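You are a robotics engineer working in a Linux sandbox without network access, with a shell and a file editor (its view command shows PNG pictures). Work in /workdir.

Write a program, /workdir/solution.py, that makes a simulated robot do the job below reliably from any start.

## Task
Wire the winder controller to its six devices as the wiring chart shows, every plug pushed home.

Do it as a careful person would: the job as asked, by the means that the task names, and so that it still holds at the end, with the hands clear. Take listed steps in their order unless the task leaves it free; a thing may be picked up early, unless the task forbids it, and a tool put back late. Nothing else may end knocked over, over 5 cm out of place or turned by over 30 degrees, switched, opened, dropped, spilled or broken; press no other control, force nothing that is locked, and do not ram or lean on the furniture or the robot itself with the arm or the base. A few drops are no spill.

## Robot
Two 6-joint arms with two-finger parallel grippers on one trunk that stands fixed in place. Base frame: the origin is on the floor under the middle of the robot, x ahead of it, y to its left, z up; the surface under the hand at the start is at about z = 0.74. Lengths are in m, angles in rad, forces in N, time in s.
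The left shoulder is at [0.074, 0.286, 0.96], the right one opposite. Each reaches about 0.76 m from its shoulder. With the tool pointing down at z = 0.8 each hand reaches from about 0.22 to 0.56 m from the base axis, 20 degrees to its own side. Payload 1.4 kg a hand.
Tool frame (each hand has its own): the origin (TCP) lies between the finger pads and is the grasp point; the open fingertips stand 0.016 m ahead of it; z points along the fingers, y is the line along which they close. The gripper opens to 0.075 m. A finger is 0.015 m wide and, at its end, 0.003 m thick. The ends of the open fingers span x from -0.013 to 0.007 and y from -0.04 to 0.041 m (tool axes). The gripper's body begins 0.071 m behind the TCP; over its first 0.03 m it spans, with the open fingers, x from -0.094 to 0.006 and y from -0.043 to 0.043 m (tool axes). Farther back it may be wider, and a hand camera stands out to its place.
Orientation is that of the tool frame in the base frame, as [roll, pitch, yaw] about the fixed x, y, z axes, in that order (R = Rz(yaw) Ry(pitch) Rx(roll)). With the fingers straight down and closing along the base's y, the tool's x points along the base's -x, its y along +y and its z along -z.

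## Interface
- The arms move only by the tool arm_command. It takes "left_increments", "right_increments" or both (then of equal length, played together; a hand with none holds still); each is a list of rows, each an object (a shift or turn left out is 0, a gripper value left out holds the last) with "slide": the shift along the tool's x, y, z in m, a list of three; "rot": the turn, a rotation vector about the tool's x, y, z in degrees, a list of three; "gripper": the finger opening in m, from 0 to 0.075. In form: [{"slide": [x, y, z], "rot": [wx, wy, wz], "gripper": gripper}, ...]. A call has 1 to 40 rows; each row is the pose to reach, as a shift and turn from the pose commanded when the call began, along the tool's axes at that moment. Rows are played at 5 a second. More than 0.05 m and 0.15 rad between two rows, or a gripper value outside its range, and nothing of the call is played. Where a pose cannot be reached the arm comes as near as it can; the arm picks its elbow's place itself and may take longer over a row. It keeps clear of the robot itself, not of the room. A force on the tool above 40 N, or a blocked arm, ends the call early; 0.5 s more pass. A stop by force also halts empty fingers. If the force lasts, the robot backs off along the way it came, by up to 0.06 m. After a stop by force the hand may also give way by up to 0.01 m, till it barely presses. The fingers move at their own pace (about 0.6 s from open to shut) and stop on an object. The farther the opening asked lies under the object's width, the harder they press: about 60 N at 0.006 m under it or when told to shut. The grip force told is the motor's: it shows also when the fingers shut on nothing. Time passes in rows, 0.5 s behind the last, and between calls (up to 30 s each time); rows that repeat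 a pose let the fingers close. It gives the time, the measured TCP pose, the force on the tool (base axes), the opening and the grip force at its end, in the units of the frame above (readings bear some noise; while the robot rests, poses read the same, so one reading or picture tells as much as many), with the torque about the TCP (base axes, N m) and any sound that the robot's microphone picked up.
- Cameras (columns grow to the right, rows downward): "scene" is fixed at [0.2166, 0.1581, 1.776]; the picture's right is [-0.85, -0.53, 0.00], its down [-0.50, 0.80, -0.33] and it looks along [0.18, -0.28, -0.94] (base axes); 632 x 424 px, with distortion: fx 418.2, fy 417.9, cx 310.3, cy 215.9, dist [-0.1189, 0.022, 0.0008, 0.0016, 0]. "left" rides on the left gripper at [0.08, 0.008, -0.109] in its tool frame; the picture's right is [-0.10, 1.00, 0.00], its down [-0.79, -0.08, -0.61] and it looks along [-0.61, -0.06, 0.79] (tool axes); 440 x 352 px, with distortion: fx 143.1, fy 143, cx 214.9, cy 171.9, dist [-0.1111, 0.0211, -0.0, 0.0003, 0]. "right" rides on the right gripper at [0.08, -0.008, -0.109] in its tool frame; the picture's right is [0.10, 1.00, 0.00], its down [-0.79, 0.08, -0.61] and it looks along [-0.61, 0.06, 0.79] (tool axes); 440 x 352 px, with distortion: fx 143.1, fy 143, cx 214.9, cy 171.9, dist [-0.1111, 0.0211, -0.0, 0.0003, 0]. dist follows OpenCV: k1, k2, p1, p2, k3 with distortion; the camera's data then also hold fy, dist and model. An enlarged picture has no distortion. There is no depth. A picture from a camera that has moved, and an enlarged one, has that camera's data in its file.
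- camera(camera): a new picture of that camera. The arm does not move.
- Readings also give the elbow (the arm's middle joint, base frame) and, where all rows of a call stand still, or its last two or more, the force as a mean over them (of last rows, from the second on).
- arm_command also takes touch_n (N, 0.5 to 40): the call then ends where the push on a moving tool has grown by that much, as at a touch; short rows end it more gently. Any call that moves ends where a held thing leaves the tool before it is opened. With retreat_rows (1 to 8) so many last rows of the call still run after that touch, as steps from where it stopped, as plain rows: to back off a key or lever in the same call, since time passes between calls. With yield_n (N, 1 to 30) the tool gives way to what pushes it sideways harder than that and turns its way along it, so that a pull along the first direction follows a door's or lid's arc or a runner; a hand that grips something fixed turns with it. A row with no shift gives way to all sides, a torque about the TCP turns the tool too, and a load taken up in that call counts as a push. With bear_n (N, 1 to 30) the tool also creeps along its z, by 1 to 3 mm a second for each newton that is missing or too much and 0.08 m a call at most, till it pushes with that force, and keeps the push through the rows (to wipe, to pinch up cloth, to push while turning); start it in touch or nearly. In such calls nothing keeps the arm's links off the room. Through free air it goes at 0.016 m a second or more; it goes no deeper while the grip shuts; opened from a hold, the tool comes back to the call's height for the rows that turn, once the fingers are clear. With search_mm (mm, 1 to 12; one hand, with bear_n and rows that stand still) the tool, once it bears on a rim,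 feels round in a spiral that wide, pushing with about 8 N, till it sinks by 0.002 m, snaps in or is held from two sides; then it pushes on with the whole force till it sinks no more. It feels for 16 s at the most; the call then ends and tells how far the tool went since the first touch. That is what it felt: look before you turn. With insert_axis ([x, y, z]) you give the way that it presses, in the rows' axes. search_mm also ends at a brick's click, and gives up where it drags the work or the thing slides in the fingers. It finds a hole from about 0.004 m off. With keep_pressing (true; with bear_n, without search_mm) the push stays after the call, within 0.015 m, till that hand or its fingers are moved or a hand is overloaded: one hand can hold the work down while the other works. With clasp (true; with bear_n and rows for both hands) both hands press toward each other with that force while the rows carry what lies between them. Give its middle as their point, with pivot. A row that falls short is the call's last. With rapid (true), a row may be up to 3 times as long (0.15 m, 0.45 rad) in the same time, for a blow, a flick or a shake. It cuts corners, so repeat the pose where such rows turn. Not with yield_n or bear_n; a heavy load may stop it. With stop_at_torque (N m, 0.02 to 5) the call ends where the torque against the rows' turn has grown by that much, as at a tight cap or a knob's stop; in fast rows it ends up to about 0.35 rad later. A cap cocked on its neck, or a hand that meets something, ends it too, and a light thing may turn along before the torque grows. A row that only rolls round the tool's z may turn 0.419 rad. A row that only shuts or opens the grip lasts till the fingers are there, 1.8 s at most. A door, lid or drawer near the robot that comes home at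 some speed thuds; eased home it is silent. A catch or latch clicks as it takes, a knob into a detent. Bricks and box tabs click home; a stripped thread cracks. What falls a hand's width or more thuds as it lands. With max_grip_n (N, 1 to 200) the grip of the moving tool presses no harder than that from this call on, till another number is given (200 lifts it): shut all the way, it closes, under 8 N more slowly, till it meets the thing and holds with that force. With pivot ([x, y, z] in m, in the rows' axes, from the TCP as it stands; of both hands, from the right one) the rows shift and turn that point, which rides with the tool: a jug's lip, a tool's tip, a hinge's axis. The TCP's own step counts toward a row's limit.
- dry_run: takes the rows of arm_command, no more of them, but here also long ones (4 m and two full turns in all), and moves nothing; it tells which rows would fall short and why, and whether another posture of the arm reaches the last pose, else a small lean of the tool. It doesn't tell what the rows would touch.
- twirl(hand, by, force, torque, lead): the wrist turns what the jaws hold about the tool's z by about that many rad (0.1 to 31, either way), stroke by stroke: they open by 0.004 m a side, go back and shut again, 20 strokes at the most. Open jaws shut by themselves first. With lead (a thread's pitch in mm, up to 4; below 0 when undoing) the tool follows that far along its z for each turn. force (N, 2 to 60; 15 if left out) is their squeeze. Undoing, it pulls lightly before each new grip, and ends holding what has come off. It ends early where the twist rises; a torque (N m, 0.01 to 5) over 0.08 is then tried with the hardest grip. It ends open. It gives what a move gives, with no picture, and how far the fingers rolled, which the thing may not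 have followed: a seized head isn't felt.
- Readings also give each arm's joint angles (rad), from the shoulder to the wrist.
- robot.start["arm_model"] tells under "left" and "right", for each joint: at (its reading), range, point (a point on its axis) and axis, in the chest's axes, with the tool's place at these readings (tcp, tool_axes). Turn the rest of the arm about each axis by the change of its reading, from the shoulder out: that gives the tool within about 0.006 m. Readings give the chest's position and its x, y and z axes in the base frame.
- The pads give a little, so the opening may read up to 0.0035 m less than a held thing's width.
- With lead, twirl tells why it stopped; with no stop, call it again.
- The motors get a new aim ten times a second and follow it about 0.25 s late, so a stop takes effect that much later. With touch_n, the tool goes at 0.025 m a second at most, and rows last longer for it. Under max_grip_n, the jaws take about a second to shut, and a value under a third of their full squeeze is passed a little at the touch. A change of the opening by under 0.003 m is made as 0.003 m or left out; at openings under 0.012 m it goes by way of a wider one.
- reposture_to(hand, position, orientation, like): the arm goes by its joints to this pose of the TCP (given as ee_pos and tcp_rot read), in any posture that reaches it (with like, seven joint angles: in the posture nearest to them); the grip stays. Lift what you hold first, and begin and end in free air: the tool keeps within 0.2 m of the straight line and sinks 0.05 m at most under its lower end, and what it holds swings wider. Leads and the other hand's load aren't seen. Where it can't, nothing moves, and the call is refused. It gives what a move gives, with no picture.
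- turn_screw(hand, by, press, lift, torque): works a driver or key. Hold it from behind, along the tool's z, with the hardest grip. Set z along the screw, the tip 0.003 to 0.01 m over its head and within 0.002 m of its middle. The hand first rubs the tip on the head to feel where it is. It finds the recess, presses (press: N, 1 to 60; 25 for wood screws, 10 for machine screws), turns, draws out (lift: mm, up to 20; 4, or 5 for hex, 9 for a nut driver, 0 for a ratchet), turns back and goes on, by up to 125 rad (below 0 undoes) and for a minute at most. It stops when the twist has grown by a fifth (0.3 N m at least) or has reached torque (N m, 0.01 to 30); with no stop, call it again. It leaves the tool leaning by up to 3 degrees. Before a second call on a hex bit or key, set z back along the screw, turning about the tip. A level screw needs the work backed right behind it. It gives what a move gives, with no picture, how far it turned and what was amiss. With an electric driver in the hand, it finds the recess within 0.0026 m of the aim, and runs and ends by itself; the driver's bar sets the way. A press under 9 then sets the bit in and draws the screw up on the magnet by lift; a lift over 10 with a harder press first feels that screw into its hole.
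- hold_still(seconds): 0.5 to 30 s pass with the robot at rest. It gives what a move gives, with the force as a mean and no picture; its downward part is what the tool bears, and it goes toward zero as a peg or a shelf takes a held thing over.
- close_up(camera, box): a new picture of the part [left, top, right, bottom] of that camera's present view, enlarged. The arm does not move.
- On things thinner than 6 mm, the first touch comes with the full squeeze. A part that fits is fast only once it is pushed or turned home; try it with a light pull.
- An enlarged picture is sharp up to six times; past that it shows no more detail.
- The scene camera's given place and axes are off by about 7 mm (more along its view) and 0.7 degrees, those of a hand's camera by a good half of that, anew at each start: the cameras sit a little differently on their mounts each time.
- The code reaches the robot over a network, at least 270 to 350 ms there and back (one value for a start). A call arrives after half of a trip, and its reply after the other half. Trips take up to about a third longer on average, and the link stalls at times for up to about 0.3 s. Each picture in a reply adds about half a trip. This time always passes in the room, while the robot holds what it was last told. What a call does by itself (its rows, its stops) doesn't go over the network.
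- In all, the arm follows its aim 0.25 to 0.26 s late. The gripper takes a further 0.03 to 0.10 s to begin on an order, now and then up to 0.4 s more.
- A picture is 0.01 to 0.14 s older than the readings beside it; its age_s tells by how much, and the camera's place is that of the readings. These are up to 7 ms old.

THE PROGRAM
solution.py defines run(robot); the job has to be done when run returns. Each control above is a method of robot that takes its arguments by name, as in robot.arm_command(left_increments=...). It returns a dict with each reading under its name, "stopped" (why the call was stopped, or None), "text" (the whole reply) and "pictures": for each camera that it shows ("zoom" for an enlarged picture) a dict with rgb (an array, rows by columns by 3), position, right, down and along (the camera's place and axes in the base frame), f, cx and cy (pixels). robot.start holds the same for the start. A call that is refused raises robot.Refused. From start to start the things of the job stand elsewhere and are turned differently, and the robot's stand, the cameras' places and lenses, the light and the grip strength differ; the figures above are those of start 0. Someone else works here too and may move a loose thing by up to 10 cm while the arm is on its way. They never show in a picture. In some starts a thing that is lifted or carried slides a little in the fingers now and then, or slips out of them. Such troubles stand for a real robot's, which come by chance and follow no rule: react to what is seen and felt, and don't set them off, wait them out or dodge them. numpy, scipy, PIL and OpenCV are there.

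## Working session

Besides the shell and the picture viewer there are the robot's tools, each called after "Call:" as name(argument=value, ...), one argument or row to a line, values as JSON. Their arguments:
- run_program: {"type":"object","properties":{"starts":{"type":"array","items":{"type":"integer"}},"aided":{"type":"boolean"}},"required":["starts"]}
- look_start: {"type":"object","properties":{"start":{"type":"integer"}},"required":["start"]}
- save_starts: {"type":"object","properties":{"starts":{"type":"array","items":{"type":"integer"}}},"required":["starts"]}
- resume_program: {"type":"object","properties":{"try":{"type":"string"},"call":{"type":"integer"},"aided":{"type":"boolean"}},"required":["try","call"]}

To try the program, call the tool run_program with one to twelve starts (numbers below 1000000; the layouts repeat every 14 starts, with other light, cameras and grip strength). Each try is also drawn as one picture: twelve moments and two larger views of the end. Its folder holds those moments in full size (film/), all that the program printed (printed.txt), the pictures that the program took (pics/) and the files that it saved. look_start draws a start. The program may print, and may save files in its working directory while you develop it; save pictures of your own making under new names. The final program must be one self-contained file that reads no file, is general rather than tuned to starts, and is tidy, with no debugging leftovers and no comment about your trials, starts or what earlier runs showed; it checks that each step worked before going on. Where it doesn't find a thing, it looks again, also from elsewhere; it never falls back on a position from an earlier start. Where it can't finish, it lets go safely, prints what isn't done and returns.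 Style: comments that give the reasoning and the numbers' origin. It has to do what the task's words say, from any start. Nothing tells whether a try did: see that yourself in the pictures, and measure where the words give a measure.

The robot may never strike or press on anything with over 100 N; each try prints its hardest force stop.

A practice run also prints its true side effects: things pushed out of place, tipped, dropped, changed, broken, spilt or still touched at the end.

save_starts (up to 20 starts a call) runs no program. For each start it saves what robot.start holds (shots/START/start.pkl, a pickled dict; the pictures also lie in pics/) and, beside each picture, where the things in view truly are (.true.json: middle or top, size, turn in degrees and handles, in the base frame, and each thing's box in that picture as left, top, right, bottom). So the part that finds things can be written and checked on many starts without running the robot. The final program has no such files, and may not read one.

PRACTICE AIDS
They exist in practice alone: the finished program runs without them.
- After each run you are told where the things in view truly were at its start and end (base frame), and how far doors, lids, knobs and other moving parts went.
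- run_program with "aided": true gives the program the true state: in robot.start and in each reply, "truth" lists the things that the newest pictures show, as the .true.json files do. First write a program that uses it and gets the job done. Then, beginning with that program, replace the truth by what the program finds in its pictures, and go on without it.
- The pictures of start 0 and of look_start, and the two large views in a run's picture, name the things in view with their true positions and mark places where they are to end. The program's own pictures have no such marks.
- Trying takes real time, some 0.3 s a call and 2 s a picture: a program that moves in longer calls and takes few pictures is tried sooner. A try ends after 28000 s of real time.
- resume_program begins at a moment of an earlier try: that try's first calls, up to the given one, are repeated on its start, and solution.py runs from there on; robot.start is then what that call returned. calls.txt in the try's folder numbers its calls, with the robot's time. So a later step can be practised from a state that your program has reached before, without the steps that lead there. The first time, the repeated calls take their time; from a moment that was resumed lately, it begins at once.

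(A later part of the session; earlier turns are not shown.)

```bash
cd /workdir; cat runs/020_start0/log.txt | cut -c1-230 | head -330
```

```text
survey: misfit 0.58 {'controller': [0.568, -0.103, -0.008, -0.003], 'right': [0.42, -0.442, -1.586, -0.005], 'left': [0.425, 0.238, 1.574, -0.002]}
checkpoint survey after call 28
    red (np.float64(1.5), 'right', ('right', 2), array([0.312, 0.105]))
    orange (np.float64(5.3), 'right', ('left', 0), array([0.32 , 0.206]))
    yellow (np.float64(9.6), 'left', ('left', 2), array([0.402, 0.047]))
    blue (np.float64(7.1), 'right', ('right', 1), array([ 0.523, -0.296]))
    purple (np.float64(8.5), 'right', ('left', 1), array([0.47 , 0.002]))
    white (np.float64(2.0), 'right', ('right', 0), array([0.402, 0.193]))
Connection red right cost 1.5 [35.  0.  0.] False ('right', 2) [0.312 0.105] 87 spot [0.3038 0.0395 0.7483] t 26.9
  plug [310.1 110.8 748.6] moved [-2.   5.8  0.4]
  down [ 0.8 -0.2  0.5] short -2.0 width 14.9
  in hand [1.2 0.1 0.4] [ 0.  -0.9  0.3] 0.88 0.0149
  socket [ 0.  -1.   0.6] 0.98 depth -6.4
  press 8: lag 0.034 tip [ 3.3 -1.4 -1.6] rot [-0.6  0.7  0.8] F [-11.7   2.6   0. ] M [-0.02 -0.17 -0.06]  
  in hand [ 0.4 -0.1 -0.2] [ 0.   0.  -0.1] 0.91 0.0149
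  socket [-0.   0.4 -0.6] 0.94 depth -8.5
  press 8: lag 0.032 tip [ 9.8 -0.1  1.5] rot [-0.2 -0.9  0.3] F [-8.9  0.1 -0.6] M [-0.03  0.01 -0.01]  
  press 21: lag 0.085 tip [18.7  0.2  2.4] rot [-0.3 -1.3 -0.6] F [-16.5  -4.5  -1.4] M [0.23 0.32 0.1 ] snap 
checkpoint s0 after call 46
    red (np.float64(-2.1), 'right', ('controller', 5), array([0.289, 0.019]))
    orange (np.float64(4.9), 'right', ('left', 0), array([0.322, 0.213]))
    yellow (np.float64(11.5), 'left', ('left', 2), array([0.402, 0.053]))
    blue (np.float64(4.5), 'right', ('right', 1), array([ 0.515, -0.285]))
    purple (np.float64(9.2), 'right', ('left', 1), array([0.467, 0.008]))
    white (np.float64(1.0), 'right', ('right', 0), array([0.405, 0.2  ]))
Connection red right cost -2.1 [35.  0.  0.] False ('controller', 5) [0.289 0.019] 65 spot None t 111.0
  plug [286.4  16.4 748.7] moved [-2.2 -2.5 -0.3]
  down [-0.2 -2.   0. ] short -1.7 width 14.9
  in hand [0.4 0.1 0.6] [ 0.  -1.   0.3] 0.86 0.0149
  socket [-0.  -0.8  2. ] 0.98 depth -7.8
  press 8: lag 0.060 tip [ 3.6 -0.4  2.2] rot [-0.2  0.5  0.1] F [-11.    0.5   2.4] M [ 0.02 -0.13 -0.01]  
  in hand [ 0.1  0.  -0. ] [-0.  -0.   0.2] 0.83 0.0149
  socket [0.  0.4 0.4] 0.98 depth -11.6
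  press 8: lag 0.059 tip [ 3.6 -1.   2. ] rot [-0.2  1.   0.2] F [-9.   0.3 -0.7] M [ 0.04 -0.07  0.01]  
  in hand [-0.5 -0.   0.2] [-0.  -0.1 -0.1] 0.80 0.0149
  socket [ 0.   0.4 -0.2] 0.98 depth -11.2
  press 8: lag 0.059 tip [ 0.1  0.2 -1. ] rot [-0.4  2.2  0.2] F [-13.1  -0.1   1.4] M [ 0.   -0.03 -0.01]  
  in hand [ 0.5  0.  -0.1] [-0.  -0.3  0.1] 0.85 0.0149
  socket [0.  0.8 0. ] 0.98 depth -7.3
  press 8: lag 0.059 tip [ 3.7 -2.5  2.5] rot [-0.4  0.9 -0.3] F [-12.7  -0.8   0.2] M [ 0.03  0.06 -0.05]  
  press 21: lag 0.149 tip [ 6.3 -1.8  1.2] rot [-0.3  2.1 -0. ] F [ 1.5  0.3 -3.4] M [-0.04  0.21  0.01]  stopped in row 12 (right hand): the arm was blocked; the com
  press -4: lag 0.024 tip [ 3.3 -0.9  0.1] rot [-0.1  0.7 -0.1] F [-4.  -1.3  3.3] M [ 0.07 -0.15 -0.02]  
TROUBLE the red plug did not go home
checkpoint s1 after call 69
    red (np.float64(-2.1), 'right', ('controller', 5), array([0.295, 0.024]))
    orange (np.float64(4.9), 'right', ('left', 0), array([0.321, 0.214]))
    yellow (np.float64(11.7), 'left', ('left', 2), array([0.401, 0.054]))
    blue (np.float64(4.5), 'right', ('right', 1), array([ 0.516, -0.285]))
    purple (np.float64(9.1), 'right', ('left', 1), array([0.469, 0.009]))
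    white (np.float64(1.1), 'right', ('right', 0), array([0.404, 0.201]))
Connection red right cost -0.1 [35.  0.  0.] False ('controller', 5) [0.295 0.024] 68 spot None t 180.3
  plug [292.8  21.4 748.5] moved [-2.3 -2.3  0.8]
  down [-0.7 -1.   0.5] short 0.7 width 14.9
  in hand [0.4 0.1 0.3] [ 0.  -0.9  0.2] 0.86 0.0149
  socket [ 0.  -0.6  2. ] 0.98 depth -7.3
  press 8: lag 0.060 tip [ 4.6 -0.7  1.9] rot [-0.3  1.3  0. ] F [-12.6  -0.2   2.2] M [ 0.02 -0.03 -0.03]  
  in hand [-0.6 -0.   0.2] [0.  0.1 0.1] 0.83 0.0149
  socket [0.  0.2 0.4] 0.98 depth -10.2
  press 8: lag 0.059 tip [ 3.3 -0.9  2. ] rot [-0.4  0.8 -0.2] F [-11.6  -1.1   1. ] M [ 0.01 -0.03 -0.02]  
  in hand [ 0.2  0.1 -0. ] [ 0.  -0.2  0.3] 0.84 0.0149
  socket [ 0.   0.2 -0.2] 0.98 depth -10.8
  press 8: lag 0.059 tip [ 4.1 -0.6  2.2] rot [-0.7  1.2  0. ] F [-11.8   0.    1.2] M [-0.02 -0.06 -0.05]  
  press 21: lag 0.149 tip [ 6.6 -0.5  1.1] rot [-0.2  1.7 -0.1] F [ 0.7 -0.2 -4.3] M [-0.08  0.15  0.02]  stopped in row 12 (right hand): the arm was blocked; the com
  press -4: lag 0.024 tip [ 3.4 -0.  -0. ] rot [0.1 0.6 0.2] F [-4.  -0.3  3.4] M [ 0.08 -0.17  0.02]  
  in hand [-0.6 -0.3  1.6] [ 0.  -3.9 -0.7] 0.78 0.0149
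  socket [ 0.  -0.2  0.8] 0.99 depth 2.3
  press 8: lag 0.059 tip [ 3.6 -2.   4.7] rot [-0.1  1.  -0.1] F [-12.    0.    0.7] M [-0.01 -0.02 -0.03]  
  press 21: lag 0.149 tip [ 9.4 -2.9  5.7] rot [ 0.3  0.9 -0.5] F [-22.7  -0.4  -1.9] M [ 0.18  0.01 -0.01]  
  press 26: lag 0.184 tip [ 6.  -1.2  2.4] rot [-0.   2.3  0.1] F [-1.3  0.8 -3.3] M [-0.09  0.18 -0.02]  stopped in row 12 (right hand): the arm was blocked; the com
  press -4: lag 0.024 tip [ 3.6 -0.2  1.4] rot [-0.   0.8  0.2] F [-3.5 -0.8  2.8] M [ 0.04 -0.18  0.01]  
TROUBLE the red plug did not go home
checkpoint s2 after call 95
    red (np.float64(-2.1), 'right', ('controller', 5), array([0.305, 0.024]))
    orange (np.float64(4.9), 'right', ('left', 0), array([0.321, 0.214]))
    yellow (np.float64(12.0), 'right', ('controller', 0), array([ 0.446, -0.412]))
    blue (np.float64(4.6), 'right', ('right', 1), array([ 0.515, -0.285]))
    purple (np.float64(9.1), 'right', ('left', 1), array([0.469, 0.009]))
    white (np.float64(1.2), 'right', ('right', 0), array([0.404, 0.201]))
Connection white right cost 1.2 [35.  0.  0.] False ('right', 0) [0.404 0.201] 92 spot [ 0.3635 -0.001   0.7483] t 259.8
  plug [403.2 200.1 749.3] moved [-0.7 -0.5  0.8]
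  down [ 2.  -2.3 -0. ] short -5.2 width 15.1
  in hand [ 1.3  0.1 -0.2] [0.  0.2 0.3] 0.97 0.0149
  socket [0.  0.  1.8] 0.94 depth -5.0
  press 8: lag 0.050 tip [ 4.6 -1.8  0.6] rot [-1.  -0.1  0.5] F [-10.4   2.8   0.8] M [-0.02 -0.16 -0.09]  
  in hand [ 0.1  0.  -0. ] [ 0.  -0.   0.1] 0.94 0.0149
  socket [ 0.   0.  -0.4] 0.93 depth -7.7
  press 8: lag 0.047 tip [8.  0.5 0.9] rot [-0.5 -0.7  0.4] F [-9.2  4.8  1.2] M [ 0.   -0.06  0.01]  
  press 21: lag 0.113 tip [21.6 -0.3  2. ] rot [ 0.3 -1.6 -0.8] F [-17.9  -5.4  -1.6] M [ 0.2   0.37 -0.01] snap 
checkpoint s3 after call 112
    red (np.float64(-3.5), 'right', ('controller', 5), array([0.305, 0.024]))
    orange (np.float64(7.1), 'right', ('left', 0), array([0.322, 0.213]))
    yellow (np.float64(12.0), 'right', ('controller', 0), array([0.398, 0.054]))
    blue (np.float64(7.3), 'right', ('right', 1), array([0.543, 0.184]))
    purple (np.float64(11.7), 'right', ('left', 1), array([0.467, 0.009]))
    white (np.float64(1.6), 'right', ('controller', 3), array([0.44 , 0.036]))
Connection red right cost 0.5 [35.  0.  0.] False ('controller', 5) [0.305 0.024] 68 spot None t 311.5
  plug [302.6  21.2 749.2] moved [-2.6 -2.5  0.4]
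  down [ 0.8 -0.2 -0. ] short -1.2 width 14.9
  in hand [-0.2  0.1  0.4] [ 0.  -0.5  0.2] 0.83 0.0149
  socket [ 0.  -0.4  2. ] 0.98 depth -8.9
  press 8: lag 0.059 tip [ 3.9 -0.8  2.2] rot [-0.3  1.  -0.1] F [-14.3   0.3   3.1] M [ 0.04 -0.12 -0.07]  
  in hand [ 0.1  0.  -0.1] [0.  0.1 0.1] 0.94 0.0149
  socket [0.  0.  0.6] 0.98 depth -11.5
  press 8: lag 0.059 tip [ 3.9 -0.7  1.7] rot [-0.4  1.2  0.1] F [-11.5   0.7   2.8] M [ 0.02 -0.08 -0.01]  
  in hand [-0.2  0.   0.1] [-0.   0.1  0. ] 0.89 0.0149
  socket [0.  0.  0.2] 0.98 depth -8.7
  press 8: lag 0.059 tip [ 3.9 -0.7  1.6] rot [-0.5  1.3  0.1] F [-12.2   0.9   0.6] M [-0.06 -0.02 -0.02]  
  press 21: lag 0.149 tip [ 6.1 -0.7  0.2] rot [-0.3  2.4  0.3] F [-0.3  1.1 -4.2] M [-0.05  0.11 -0.06]  stopped in row 12 (right hand): the arm was blocked; the com
  press -4: lag 0.024 tip [ 3.2  0.1 -0.7] rot [-0.1  0.5  0.1] F [-3.6  0.4  3.3] M [ 0.05 -0.11 -0.03]  
  in hand [-0.2 -0.1  1.5] [ 0.  -4.1 -0.4] 0.77 0.0149
  socket [0.  0.  0.2] 0.99 depth 2.4
  press 8: lag 0.059 tip [ 4.  -1.8  4.5] rot [-0.3  0.7 -0.1] F [-11.9  -0.2   1.2] M [ 0.04 -0.07  0.  ]  
  press 21: lag 0.149 tip [ 4.9 -1.3  2.4] rot [-0.3  2.2 -0.2] F [ 0.8  1.2 -4.6] M [-0.15  0.22  0.04]  stopped in row 12 (right hand): the arm was blocked; the com
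  press -4: lag 0.024 tip [ 3.  -0.3  1.1] rot [-0.   1.   0.3] F [-5.5 -0.2  3.3] M [ 0.04 -0.15 -0.04]  
TROUBLE the right hand was stopped on its way: stopped in row 20 (right hand): the force on the tool passed its limit at 40 N (the readings are from after the stop); the commanded pose is now the measured one
checkpoint s4 after call 138
    red (np.float64(-3.5), 'right', ('controller', 5), array([0.312, 0.025]))
    orange (np.float64(8.8), 'right', ('left', 0), array([0.321, 0.214]))
    yellow (np.float64(12.0), 'right', ('controller', 0), array([ 0.446, -0.412]))
    blue (np.float64(8.6), 'right', ('right', 1), array([0.543, 0.185]))
    purple (np.float64(12.1), 'right', ('left', 1), array([0.468, 0.008]))
    white (np.float64(0.6), 'right', ('controller', 3), array([0.439, 0.036]))
Connection white right cost 0.6 [40. -8. 24.] False ('controller', 3) [0.439 0.036] 103 spot None t 388.5
  plug [438.6  34.5 749.9] moved [-0.7 -1.7  0.2]
  down [0.5 1.2 1.4] short 0.1 width 14.9
  in hand [-0.4 -0.1 -8.9] [-0.  18.9 -0.8] 0.90 0.0148
  socket [ 0.  -1.4  2.6] 0.71 depth -10.4
  press 8: lag 0.049 tip [ 4.6 -1.8 -1. ] rot [-0.8  0.9 -0.1] F [-13.7  -0.9   3.3] M [ 0.04 -0.18 -0.03]  
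  in hand [ 1.4  0.2 -0.2] [-0.   0.9  0.4] 0.96 0.0148
  socket [ 0.  -5.8 -3.2] 0.39 depth -8.5
  press 8: lag 0.048 tip [ 6.2  0.3 -0.4] rot [-0.7  0.5  0. ] F [-15.3  -2.5   2.9] M [ 0.01 -0.21 -0.07]  
  press 21: lag 0.119 tip [ 9.4 -3.  -1.4] rot [-0.9  1.4 -0.3] F [-23.9  -2.4   3.1] M [ 0.13 -0.08  0.06]  
  press 26: lag 0.147 tip [10.1 -3.7 -2.1] rot [-0.9  1.8 -0.2] F [-25.5  -1.1   4.2] M [0.05 0.07 0.07]  
  press 31: lag 0.174 tip [ -1.5  -1.4 -16.7] rot [-1.3  5.4  1.2] F [-2.3  0.3 -0.7] M [0.05 0.06 0.01]  stopped in row 12 (right hand): the arm was blocked; the com
  press -4: lag 0.022 tip [ 4.  -1.8 -7. ] rot [-0.8  0.3  0.1] F [-3.2 -1.9  1.2] M [ 0.04 -0.01  0.05]  
  in hand [1.9 0.1 0.9] [ 0.1 -6.5 -0.6] 0.80 0.0148
  socket [0.  0.2 1.4] 0.78 depth 2.9
  press 8: lag 0.052 tip [ 8.5 -1.9  5.5] rot [-0.3 -0.8 -0.4] F [-12.9  -0.4   1.3] M [ 0.05 -0.14 -0.02]  
  press 21: lag 0.129 tip [11.2 -4.9  6.6] rot [-0.7  0.1 -0.6] F [-20.5  -1.7   2.5] M [0.09 0.27 0.14]  
  press 26: lag 0.159 tip [12.4 -5.2  6.9] rot [-0.5  0.2 -0.3] F [-27.   -2.2   1. ] M [ 0.2  -0.01  0.08]  
  press 31: lag 0.189 tip [-3.4 -4.3 -8.7] rot [-1.2  4.6  0.9] F [-1.8  0.5  1. ] M [ 0.03 -0.03 -0.03]  stopped in row 12 (right hand): the arm was blocked; the com
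  press -4: lag 0.023 tip [ 5.5 -0.8 -6.2] rot [-1.   0.2  0. ] F [-1.8 -2.2  0.9] M [ 0.07 -0.03  0.01]  
  in hand [-2.8 -0.5 -2.4] [0.  6.5 0.1] 0.78 0.0148
  socket [ 0.   0.2 -0.8] 0.76 depth 2.2
  press 8: lag 0.048 tip [ 7.9 -1.9  1. ] rot [-0.9 -0.5 -0.5] F [-16.4  -2.4   4. ] M [ 0.01 -0.28 -0.06]  
  press 21: lag 0.120 tip [11.2 -5.2  1.1] rot [-1.7  0.4 -0.5] F [-25.   -2.3   3. ] M [ 0.1  -0.14  0.04]  
  press 26: lag 0.148 tip [12.6 -5.   0.8] rot [-0.8  0.6 -0.4] F [-27.1  -3.1   0.8] M [ 0.14 -0.12  0.18]  
  press 31: lag 0.175 tip [  2.3  -3.  -12.4] rot [-1.5  3.8  1.1] F [-1.9 -0.6 -0.4] M [0.06 0.08 0.02]  stopped in row 12 (right hand): the arm was blocked; the com
  press -4: lag 0.022 tip [ 1.9 -1.7 -8.8] rot [-0.9  1.   0.1] F [-1.2 -1.1  1.1] M [ 0.04 -0.01  0.01]  
TROUBLE the white plug did not go home
checkpoint s5 after call 171
    red (np.float64(-3.5), 'right', ('controller', 5), array([0.312, 0.025]))
    orange (np.float64(8.2), 'right', ('left', 0), array([0.321, 0.214]))
    yellow (np.float64(16.1), 'right', ('controller', 0), array([ 0.446, -0.411]))
    blue (np.float64(8.7), 'right', ('right', 1), array([0.543, 0.185]))
    purple (np.float64(11.7), 'right', ('left', 1), array([0.509, 0.012]))
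    white (np.float64(-3.9), 'right', ('controller', 3), array([0.466, 0.039]))
Connection white right cost -1.9 [35.  0.  0.] False ('controller', 3) [0.466 0.039] 92 spot None t 498.6
  plug [463.4  38.  749.8] moved [-2.5 -1.3  2.1]
  down [3.6 2.1 2.7] short 0.5 width 14.9
  in hand [-0.1  0.  -0.5] [-0.  -1.7 -0.5] 0.46 0.0149
  socket [-0.  -1.2  2.2] 0.98 depth -8.3
  press 8: lag 0.056 tip [11.2 -1.3  4.3] rot [-0.7 -0.8 -0.3] F [-12.3  -2.8  -0.9] M [-0.04 -0.01 -0.02]  
  press 21: lag 0.143 tip [19.9 -4.3  6.5] rot [ 0.2 -1.4 -1. ] F [-19.7  -3.2  -1.7] M [0.21 0.01 0.03] snap 
checkpoint s6 after call 184
    red (np.float64(-2.9), 'right', ('controller', 5), array([0.313, 0.025]))
    orange (np.float64(5.5), 'right', ('left', 0), array([0.322, 0.214]))
    yellow (np.float64(12.1), 'right', ('controller', 0), array([0.398, 0.055]))
    blue (np.float64(4.2), 'right', ('right', 1), array([ 0.515, -0.286]))
    purple (np.float64(9.5), 'right', ('left', 1), array([0.508, 0.013]))
Connection red right cost 3.1 [35.  0.  0.] False ('controller', 5) [0.313 0.025] 68 spot None t 533.3
  plug [310.   22.8 748.8] moved [-3.  -2.6  0.1]
  down [ 0.1 -0.3  0.4] short -1.0 width 14.9
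  in hand [-0.6  0.1  0.2] [-0.  -0.7  0.3] 0.87 0.0149
  socket [ 0.  -0.6  2.2] 0.98 depth -8.7
  press 8: lag 0.060 tip [ 5.  -0.4  1.5] rot [-0.2  0.8  0. ] F [-12.7   0.6   1.9] M [-0.03 -0.06 -0.06]  
  in hand [-0.9  0.   0.3] [0.  0.2 0. ] 0.88 0.0149
  socket [0.  0.6 0.4] 0.98 depth -10.0
  press 8: lag 0.059 tip [ 3.9 -1.3  1.7] rot [-0.3  1.4  0.3] F [-11.6   1.1   0.3] M [ 0.    0.   -0.06]  
  in hand [-0.1  0.  -0. ] [-0.   0.1  0.2] 0.86 0.0149
  socket [-0.  -0.2 -0.4] 0.98 depth -9.7
  press 8: lag 0.059 tip [ 4.  -0.4  1.8] rot [-0.4  1.1  0.3] F [-12.4  -0.2   1.9] M [-0.02 -0.07 -0.01]  
  press 21: lag 0.149 tip [ 6.4 -1.   0.9] rot [-0.1  2.  -0.1] F [ 0.1 -0.1 -3.6] M [-0.12  0.14 -0.01]  stopped in row 12 (right hand): the arm was blocked; the com
  press -4: lag 0.024 tip [ 3.6  0.2 -0.4] rot [-0.   0.8  0.1] F [-4.1 -1.1  3.5] M [ 0.08 -0.14 -0.05]  
  in hand [-0.4 -0.2  1.6] [ 0.  -4.2 -0.6] 0.79 0.0149
  socket [0.  0.2 0.4] 0.99 depth 2.6
  press 8: lag 0.059 tip [ 5.5 -2.1  5. ] rot [-0.2  0.6 -0. ] F [-11.4  -1.1  -0.5] M [ 0.01  0.02 -0.06]  
  press 21: lag 0.149 tip [ 4.8 -1.4  2.7] rot [-0.3  2.1 -0.1] F [ 0.3  1.6 -5.1] M [-0.13  0.17 -0.04]  stopped in row 12 (right hand): the arm was blocked; the com
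  press -4: lag 0.024 tip [ 3.3 -0.2  1.9] rot [-0.2  0.5 -0. ] F [-4.3 -1.4  3.2] M [ 0.04 -0.15 -0.02]  
TROUBLE the red plug did not go home
checkpoint s7 after call 209
    red (np.float64(5.8), 'right', ('controller', 5), array([0.319, 0.025]))
    orange (np.float64(5.4), 'right', ('left', 0), array([0.321, 0.213]))
    yellow (np.float64(12.1), 'right', ('controller', 0), array([ 0.446, -0.411]))
    blue (np.float64(4.4), 'right', ('right', 1), array([ 0.515, -0.285]))
    purple (np.float64(9.5), 'right', ('left', 1), array([0.509, 0.013]))
Connection blue right cost 4.4 [35.  8. 12.] False ('right', 1) [ 0.515 -0.285] -96 spot [ 0.3634 -0.021   0.7483] t 611.1
  plug [ 512.8 -288.2  750.2] moved [-2.4 -2.9  2.9]
  down [ 1.8  0.8 -0.8] short -0.8 width 14.8
  in hand [0.7 0.1 1.5] [-0.  -1.5  0.3] 0.90 0.0148
  socket [ 0.  -0.6  0.6] 0.97 depth -8.1
  press 8: lag 0.040 tip [ 4.2 -1.4 -3.7] rot [-0.5  0.2  0.5] F [-9.1  2.8 -1.5] M [-0.03 -0.09 -0.08]  
  in hand [ 0.2 -0.  -0.1] [-0.   0.1 -0.1] 0.94 0.0148
  socket [0.  0.2 0. ] 0.94 depth -9.2
  press 8: lag 0.040 tip [11.   0.   1.1] rot [-0.2 -1.3  0.3] F [-8.7  2.2  0.4] M [-0.02 -0.1   0.  ]  
  press 21: lag 0.098 tip [20.8 -0.2  2.5] rot [ 0.6 -1.9 -0.8] F [-17.4  -3.1  -3.6] M [0.22 0.37 0.02] snap 
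checkpoint s8 after call 226
    red (np.float64(-3.5), 'right', ('controller', 5), array([0.319, 0.024]))
    orange (np.float64(17.5), 'right', ('controller', 1), array([0.322, 0.213]))
    yellow (np.float64(12.4), 'right', ('controller', 0), array([0.398, 0.054]))
    blue (np.float64(7.0), 'right', ('controller', 4), array([ 0.45 , -0.159]))
    purple (np.float64(18.9), 'left', ('left', 1), array([ 0.504, -0.005]))
Connection red right cost 4.5 [35.  0.  0.] False ('controller', 5) [0.319 0.024] 67 spot None t 664.6
  plug [316.7  22.8 749.1] moved [-2.6 -1.6  0.9]
  down [ 0.  -1.7  0.2] short -1.4 width 14.9
  in hand [0.8 0.1 0.2] [ 0.  -0.4  0.4] 0.91 0.0149
  socket [-0.  -0.8  2. ] 0.98 depth -8.6
  press 8: lag 0.060 tip [ 5.1 -0.4  1.9] rot [-0.1  1.   0.1] F [-11.3  -0.2   0.3] M [-0.    0.01 -0.04]  
  press 21: lag 0.149 tip [ 7.6 -0.8  0.7] rot [-0.2  2.3  0.1] F [ 1.2  0.2 -3.5] M [-0.05  0.19 -0.04]  stopped in row 12 (right hand): the arm was blocked; the com
  press -4: lag 0.024 tip [ 4.5  0.5 -0.4] rot [0.2 0.6 0.5] F [-2.5 -0.5  2.8] M [ 0.12 -0.12 -0.02]  
  in hand [ 0.6 -0.1  1.3] [ 0.  -4.6 -0.4] 0.74 0.0149
  socket [0.  0.4 0.8] 0.99 depth 4.4
  press 8: lag 0.059 tip [ 5.9 -0.9  4.4] rot [-0.5  0.5 -0. ] F [-10.4  -0.1   0.9] M [ 0.05 -0.07 -0.01]  
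  press 21: lag 0.149 tip [11.5 -2.8  5.6] rot [-0.1  0.7 -0.3] F [-25.   -0.4  -0.8] M [ 0.14  0.06 -0.03]  
  press 26: lag 0.184 tip [ 7.3 -0.7  2.3] rot [0.1 2.  0.1] F [-0.5  0.4 -5. ] M [-0.17  0.18 -0.04]  stopped in row 12 (right hand): the arm was blocked; the com
  press -4: lag 0.024 tip [5.4 0.1 1.4] rot [0.1 0.2 0.2] F [-2.6 -0.7  2.6] M [ 0.05 -0.19 -0.01]  
  in hand [ 8.7  0.6 -4.5] [-0.  -4.5  0.2] 0.76 0.0148
  socket [ 0.   0.  -0.4] 0.99 depth 13.9
  press 8: lag 0.060 tip [11.  -1.3  7.2] rot [-0.2 -0.7 -0.2] F [-10.5   1.    0.3] M [-0.01 -0.04  0.01]  
  press 21: lag 0.151 tip [13.7 -3.3 10. ] rot [-0.3  0.1 -0.3] F [-22.6  -1.6  -2.1] M [0.12 0.12 0.06]  
  press 26: lag 0.186 tip [-1.5 -1.8  2.8] rot [-0.5  3.8  0. ] F [-2.3 -0.  -0.9] M [0.01 0.07 0.01]  stopped in row 12 (right hand): the arm was blocked; the com
  press -4: lag 0.024 tip [ -2.5  -2.2 -13.2] rot [-0.7  2.3  0.2] F [-6.6 -1.7  1.5] M [ 0.07 -0.07 -0.02]  
  in hand [-1.  -0.2  0.3] [ 0.   1.1 -0.8] 0.81 0.0148
  socket [ 0.   0.  -0.2] 0.99 depth 5.5
  press 8: lag 0.060 tip [13.2 -1.6  2. ] rot [ 0.1 -1.4 -0.2] F [-9.8 -1.7 -4.6] M [0.1  0.2  0.06]  
  press 21: lag 0.151 tip [14.2 -0.6 -0.3] rot [-0.2  0.1  0.3] F [-0.   1.  -3.4] M [-0.05  0.18 -0.01]  stopped in row 12 (right hand): the arm was blocked; the com
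  press -4: lag 0.024 tip [-4.1 -0.5 -6.7] rot [-0.3  2.7  0.5] F [-0.4  0.3  1.8] M [ 0.   -0.08 -0.05]  
TROUBLE the red plug did not go home
checkpoint s9 after call 257
    red (np.float64(-3.6), 'right', ('controller', 5), array([0.338, 0.027]))
    orange (np.float64(17.8), 'right', ('controller', 1), array([0.318, 0.212]))
    yellow (np.float64(12.6), 'right', ('controller', 0), array([0.397, 0.055]))
    blue (np.float64(5.7), 'right', ('controller', 4), array([ 0.45, -0.16]))
    purple (np.float64(19.1), 'left', ('left', 1), array([ 0.507, -0.004]))
Connection blue right cost 5.7 [35. 22.  0.] False ('controller', 4) [ 0.45 -0.16] -27 spot None t 762.7
  plug [ 446.3 -163.6  752.3] moved [-3.5 -3.2  4.6]
  down [-1.  -0.1 -2.7] short -1.4 width 14.9
  in hand [-0.1  0.1  3.9] [-0.   0.4  0.4] 0.95 0.0149
  socket [ 0.  -0.8  1.8] 0.98 depth -8.9
  press 8: lag 0.058 tip [ 7.3 -1.   2.5] rot [-0.3  0.3  0. ] F [-9.6 -0.2  0.3] M [0.02 0.   0.  ]  
  press 21: lag 0.147 tip [11.1 -0.9  1.2] rot [ 0.   1.1 -0.1] F [ 0.3 -0.1 -3. ] M [-0.03  0.14 -0.03] snap stopped in row 12 (right hand): the arm was blocked; the com
checkpoint s10 after call 270
    red (np.float64(-4.4), 'right', ('controller', 5), array([0.338, 0.028]))
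    orange (np.float64(17.7), 'right', ('controller', 1), array([0.318, 0.212]))
    yellow (np.float64(12.5), 'right', ('controller', 0), array([0.398, 0.055]))
    purple (np.float64(17.6), 'right', ('left', 1), array([ 0.505, -0.004]))
Connection red right cost 5.6 [35.  0.  0.] False ('controller', 5) [0.338 0.028] 69 spot None t 793.9
  plug [335.7  25.9 752.4] moved [-2.7 -1.8  3.3]
  down [ 1.3  0.5 -1.6] short -0.3 width 14.9
  in hand [-1.2  0.2  2.4] [ 0.  -0.8  0.3] 0.89 0.0148
  socket [ 0.  -0.6  1.8] 0.98 depth -7.2
  press 8: lag 0.059 tip [ 5.4 -0.2  2. ] rot [-0.4  0.7 -0.2] F [-10.7  -1.1   0.8] M [ 0.08 -0.07 -0.06]  
  press 21: lag 0.149 tip [ 8.5 -0.6  1.2] rot [-0.4  1.8 -0.3] F [ 0.4  0.5 -3.4] M [-0.04  0.23  0.  ]  stopped in row 12 (right hand): the arm was blocked; the com
  press -4: lag 0.024 tip [5.2 0.5 0.1] rot [0.1 0.3 0.3] F [-3.  -0.7  2.9] M [ 0.08 -0.14 -0.01]  
  in hand [-1.7 -0.2  1.8] [ 0.  -3.4 -0.3] 0.75 0.0148
  socket [-0.   0.4  1. ] 0.99 depth 3.1
  press 8: lag 0.059 tip [ 4.3 -1.1  4.3] rot [-0.4  0.9  0. ] F [-11.7  -0.3   1. ] M [ 0.   -0.04 -0.03]  
  press 21: lag 0.148 tip [ 5.4 -1.4  3.2] rot [-0.1  2.   0.1] F [ 0.4  1.  -4.5] M [-0.09  0.17  0.  ]  stopped in row 12 (right hand): the arm was blocked; the com
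  press -4: lag 0.024 tip [ 3.8 -0.6  2.3] rot [0.2 0.4 0.1] F [-3.8 -0.1  2.7] M [ 0.08 -0.16 -0.01]  
  in hand [ 7.2  0.5 -3.8] [ 0.  -3.9 -0.3] 0.81 0.0148
  socket [ 0.  -0.2 -0.4] 0.99 depth 10.6
  press 8: lag 0.059 tip [11.2 -0.6  2.9] rot [-0.1 -0.3  0. ] F [-4.1  1.2 -2.2] M [-0.03  0.12 -0.08]  
  press 21: lag 0.149 tip [11.9  0.8  1.5] rot [ 1.6  0.8 -0.1] F [-1.6 -1.  -2.6] M [ 0.09 -0.35 -0.06]  stopped in row 12 (right hand): the arm was blocked; the com
  press -4: lag 0.024 tip [10.3  0.6  1. ] rot [ 0.  -0.7  0.2] F [-1.  -0.   0.1] M [ 0.07 -0.11 -0.02]  
checkpoint s11 after call 294
    orange (np.float64(5.5), 'right', ('left', 0), array([0.319, 0.212]))
    yellow (np.float64(11.5), 'right', ('controller', 0), array([0.397, 0.054]))
    purple (np.float64(15.3), 'right', ('left', 1), array([ 0.505, -0.004]))
Connection orange right cost 5.5 [35.  0.  0.] False ('left', 0) [0.319 0.212] 93 spot [ 0.3023 -0.1605  0.7483] t 862.7
  plug [316.6 210.9 748.7] moved [-2.3 -1.5 -0.3]
  down [ 1.5  0.2 -0.3] short -0.7 width 15.1
  in hand [-0.1  0.1 -0.1] [ 0.  -0.   0.4] 0.97 0.0149
  socket [0.  0.8 0.6] 0.93 depth -10.1
  press 8: lag 0.056 tip [9.6 0.8 1.2] rot [ 0.2 -0.2  0.3] F [-12.5   2.8  -0.8] M [-0.03 -0.08  0.02]  
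  press 21: lag 0.145 tip [15.1  0.9  0.6] rot [ 0.3 -0.  -0.1] F [ 4.2 -1.8 -1.5] M [-0.03  0.17 -0.06] snap stopped in row 13 (right hand): the arm was blocked; the com
checkpoint s12 after call 308
    orange (np.float64(-1.5), 'right', ('controller', 1), array([ 0.319, -0.102]))
    yellow (np.float64(16.8), 'right', ('controller', 0), array([0.398, 0.055]))
    purple (np.float64(15.7), 'right', ('left', 1), array([ 0.507, -0.004]))
Connection orange right cost -1.5 [35.  0.  0.] False ('controller', 1) [ 0.319 -0.102] -6 spot None t 904.6
  plug [ 317.4 -103.1  749.1] moved [-1.9 -1.3  0.1]
  down [13.6 -2.9 41.4] short 35.1 width 24.8
TROUBLE the fingers were held up
checkpoint s13 after call 317
    orange (np.float64(20.5), 'right', ('controller', 1), array([ 0.319, -0.098]))
    yellow (np.float64(11.6), 'right', ('controller', 0), array([0.398, 0.055]))
    purple (np.float64(10.9), 'right', ('left', 1), array([ 0.505, -0.003]))
Connection purple right cost 10.9 [35.  0.  0.] False ('left', 1) [ 0.505 -0.003] 73 spot [ 0.3023 -0.1605  0.7483] t 918.6
  plug [504.3  -4.8 751.1] moved [-0.7 -1.5  1.5]
  down [ 5.5  3.2 22.3] short 16.0 width 24.5
TROUBLE the fingers were held up
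checkpoint s14 after call 326
    orange (np.float64(19.5), 'right', ('controller', 1), array([ 0.32 , -0.102]))
    yellow (np.float64(10.7), 'right', ('controller', 0), array([0.398, 0.055]))
    purple (np.float64(17.3), 'right', ('left', 1), array([ 0.573, -0.453]))
Connection yellow right cost 10.7 [35.  0.  0.] False ('controller', 0) [0.398 0.055] 98 spot [ 0.3023 -0.1605  0.7483] t 934.7
  plug [395.4  53.7 749.4] moved [-2.4 -1.2  1.4]
  down [ 0.4 -0.2  0.1] short 0.5 width 14.9
  in hand [-1.4  0.1 -0.2] [-0.   0.1  0.1] 0.98 0.0149
  socket [ 0.  -0.8  2.6] 0.98 depth -10.2
  press 8: lag 0.051 tip [10.  -2.1  1.5] rot [-0.5 -0.3 -0.3] F [-9.  -1.6 -1. ] M [-0.05  0.02  0.  ]  
  press 21: lag 0.132 tip [20.8 -7.1  3. ] rot [ 0.1 -0.4 -1.2] F [-25.3  -7.9  -2.7] M [0.31 0.09 0.18] snap 
checkpoint s15 after call 340
    orange None
    yellow (np.float64(2.1), 'left', ('left', 2), array([ 0.34 , -0.176]))
    purple (np.float64(15.6), 'right', ('left', 1), array([ 0.572, -0.453]))
Connection yellow left cost 2.1 [29.  0.  0.] False ('left', 2) [ 0.34  -0.176] -73 spot None t 60.1
  plug [ 338.9 -178.2  750.1] moved [-1.4 -1.7  0.1]
  down [ 3.2  1.8 -3.3] short -0.4 width 14.9
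  in hand [ 1.4 -0.6  2. ] [ 0.   4.7 -0.8] 0.85 0.0149
  socket [0.  1.4 2.8] 0.72 depth -5.4
TROUBLE the yellow plug cannot be pushed home as it is held
checkpoint s16 after call 352
    orange None
    yellow None
    purple (np.float64(14.5), 'right', ('left', 1), array([ 0.572, -0.453]))
Relaying yellow left cost -1.0 [0. 0. 0.] False [ 0.313  -0.0215] False 0.16599999999999998 landing [ 0.3023 -0.1605] [-0.5   -0.866] t 1008.1
  down [-1.1  1.1 -0.7] short 0.6 width 2.3
  lay: pose left out [ 0.307 -0.007  0.956] 0.08923391193387364
  lay: pose left out [ 0.302 -0.161  0.956] -0.7042223892162487
```

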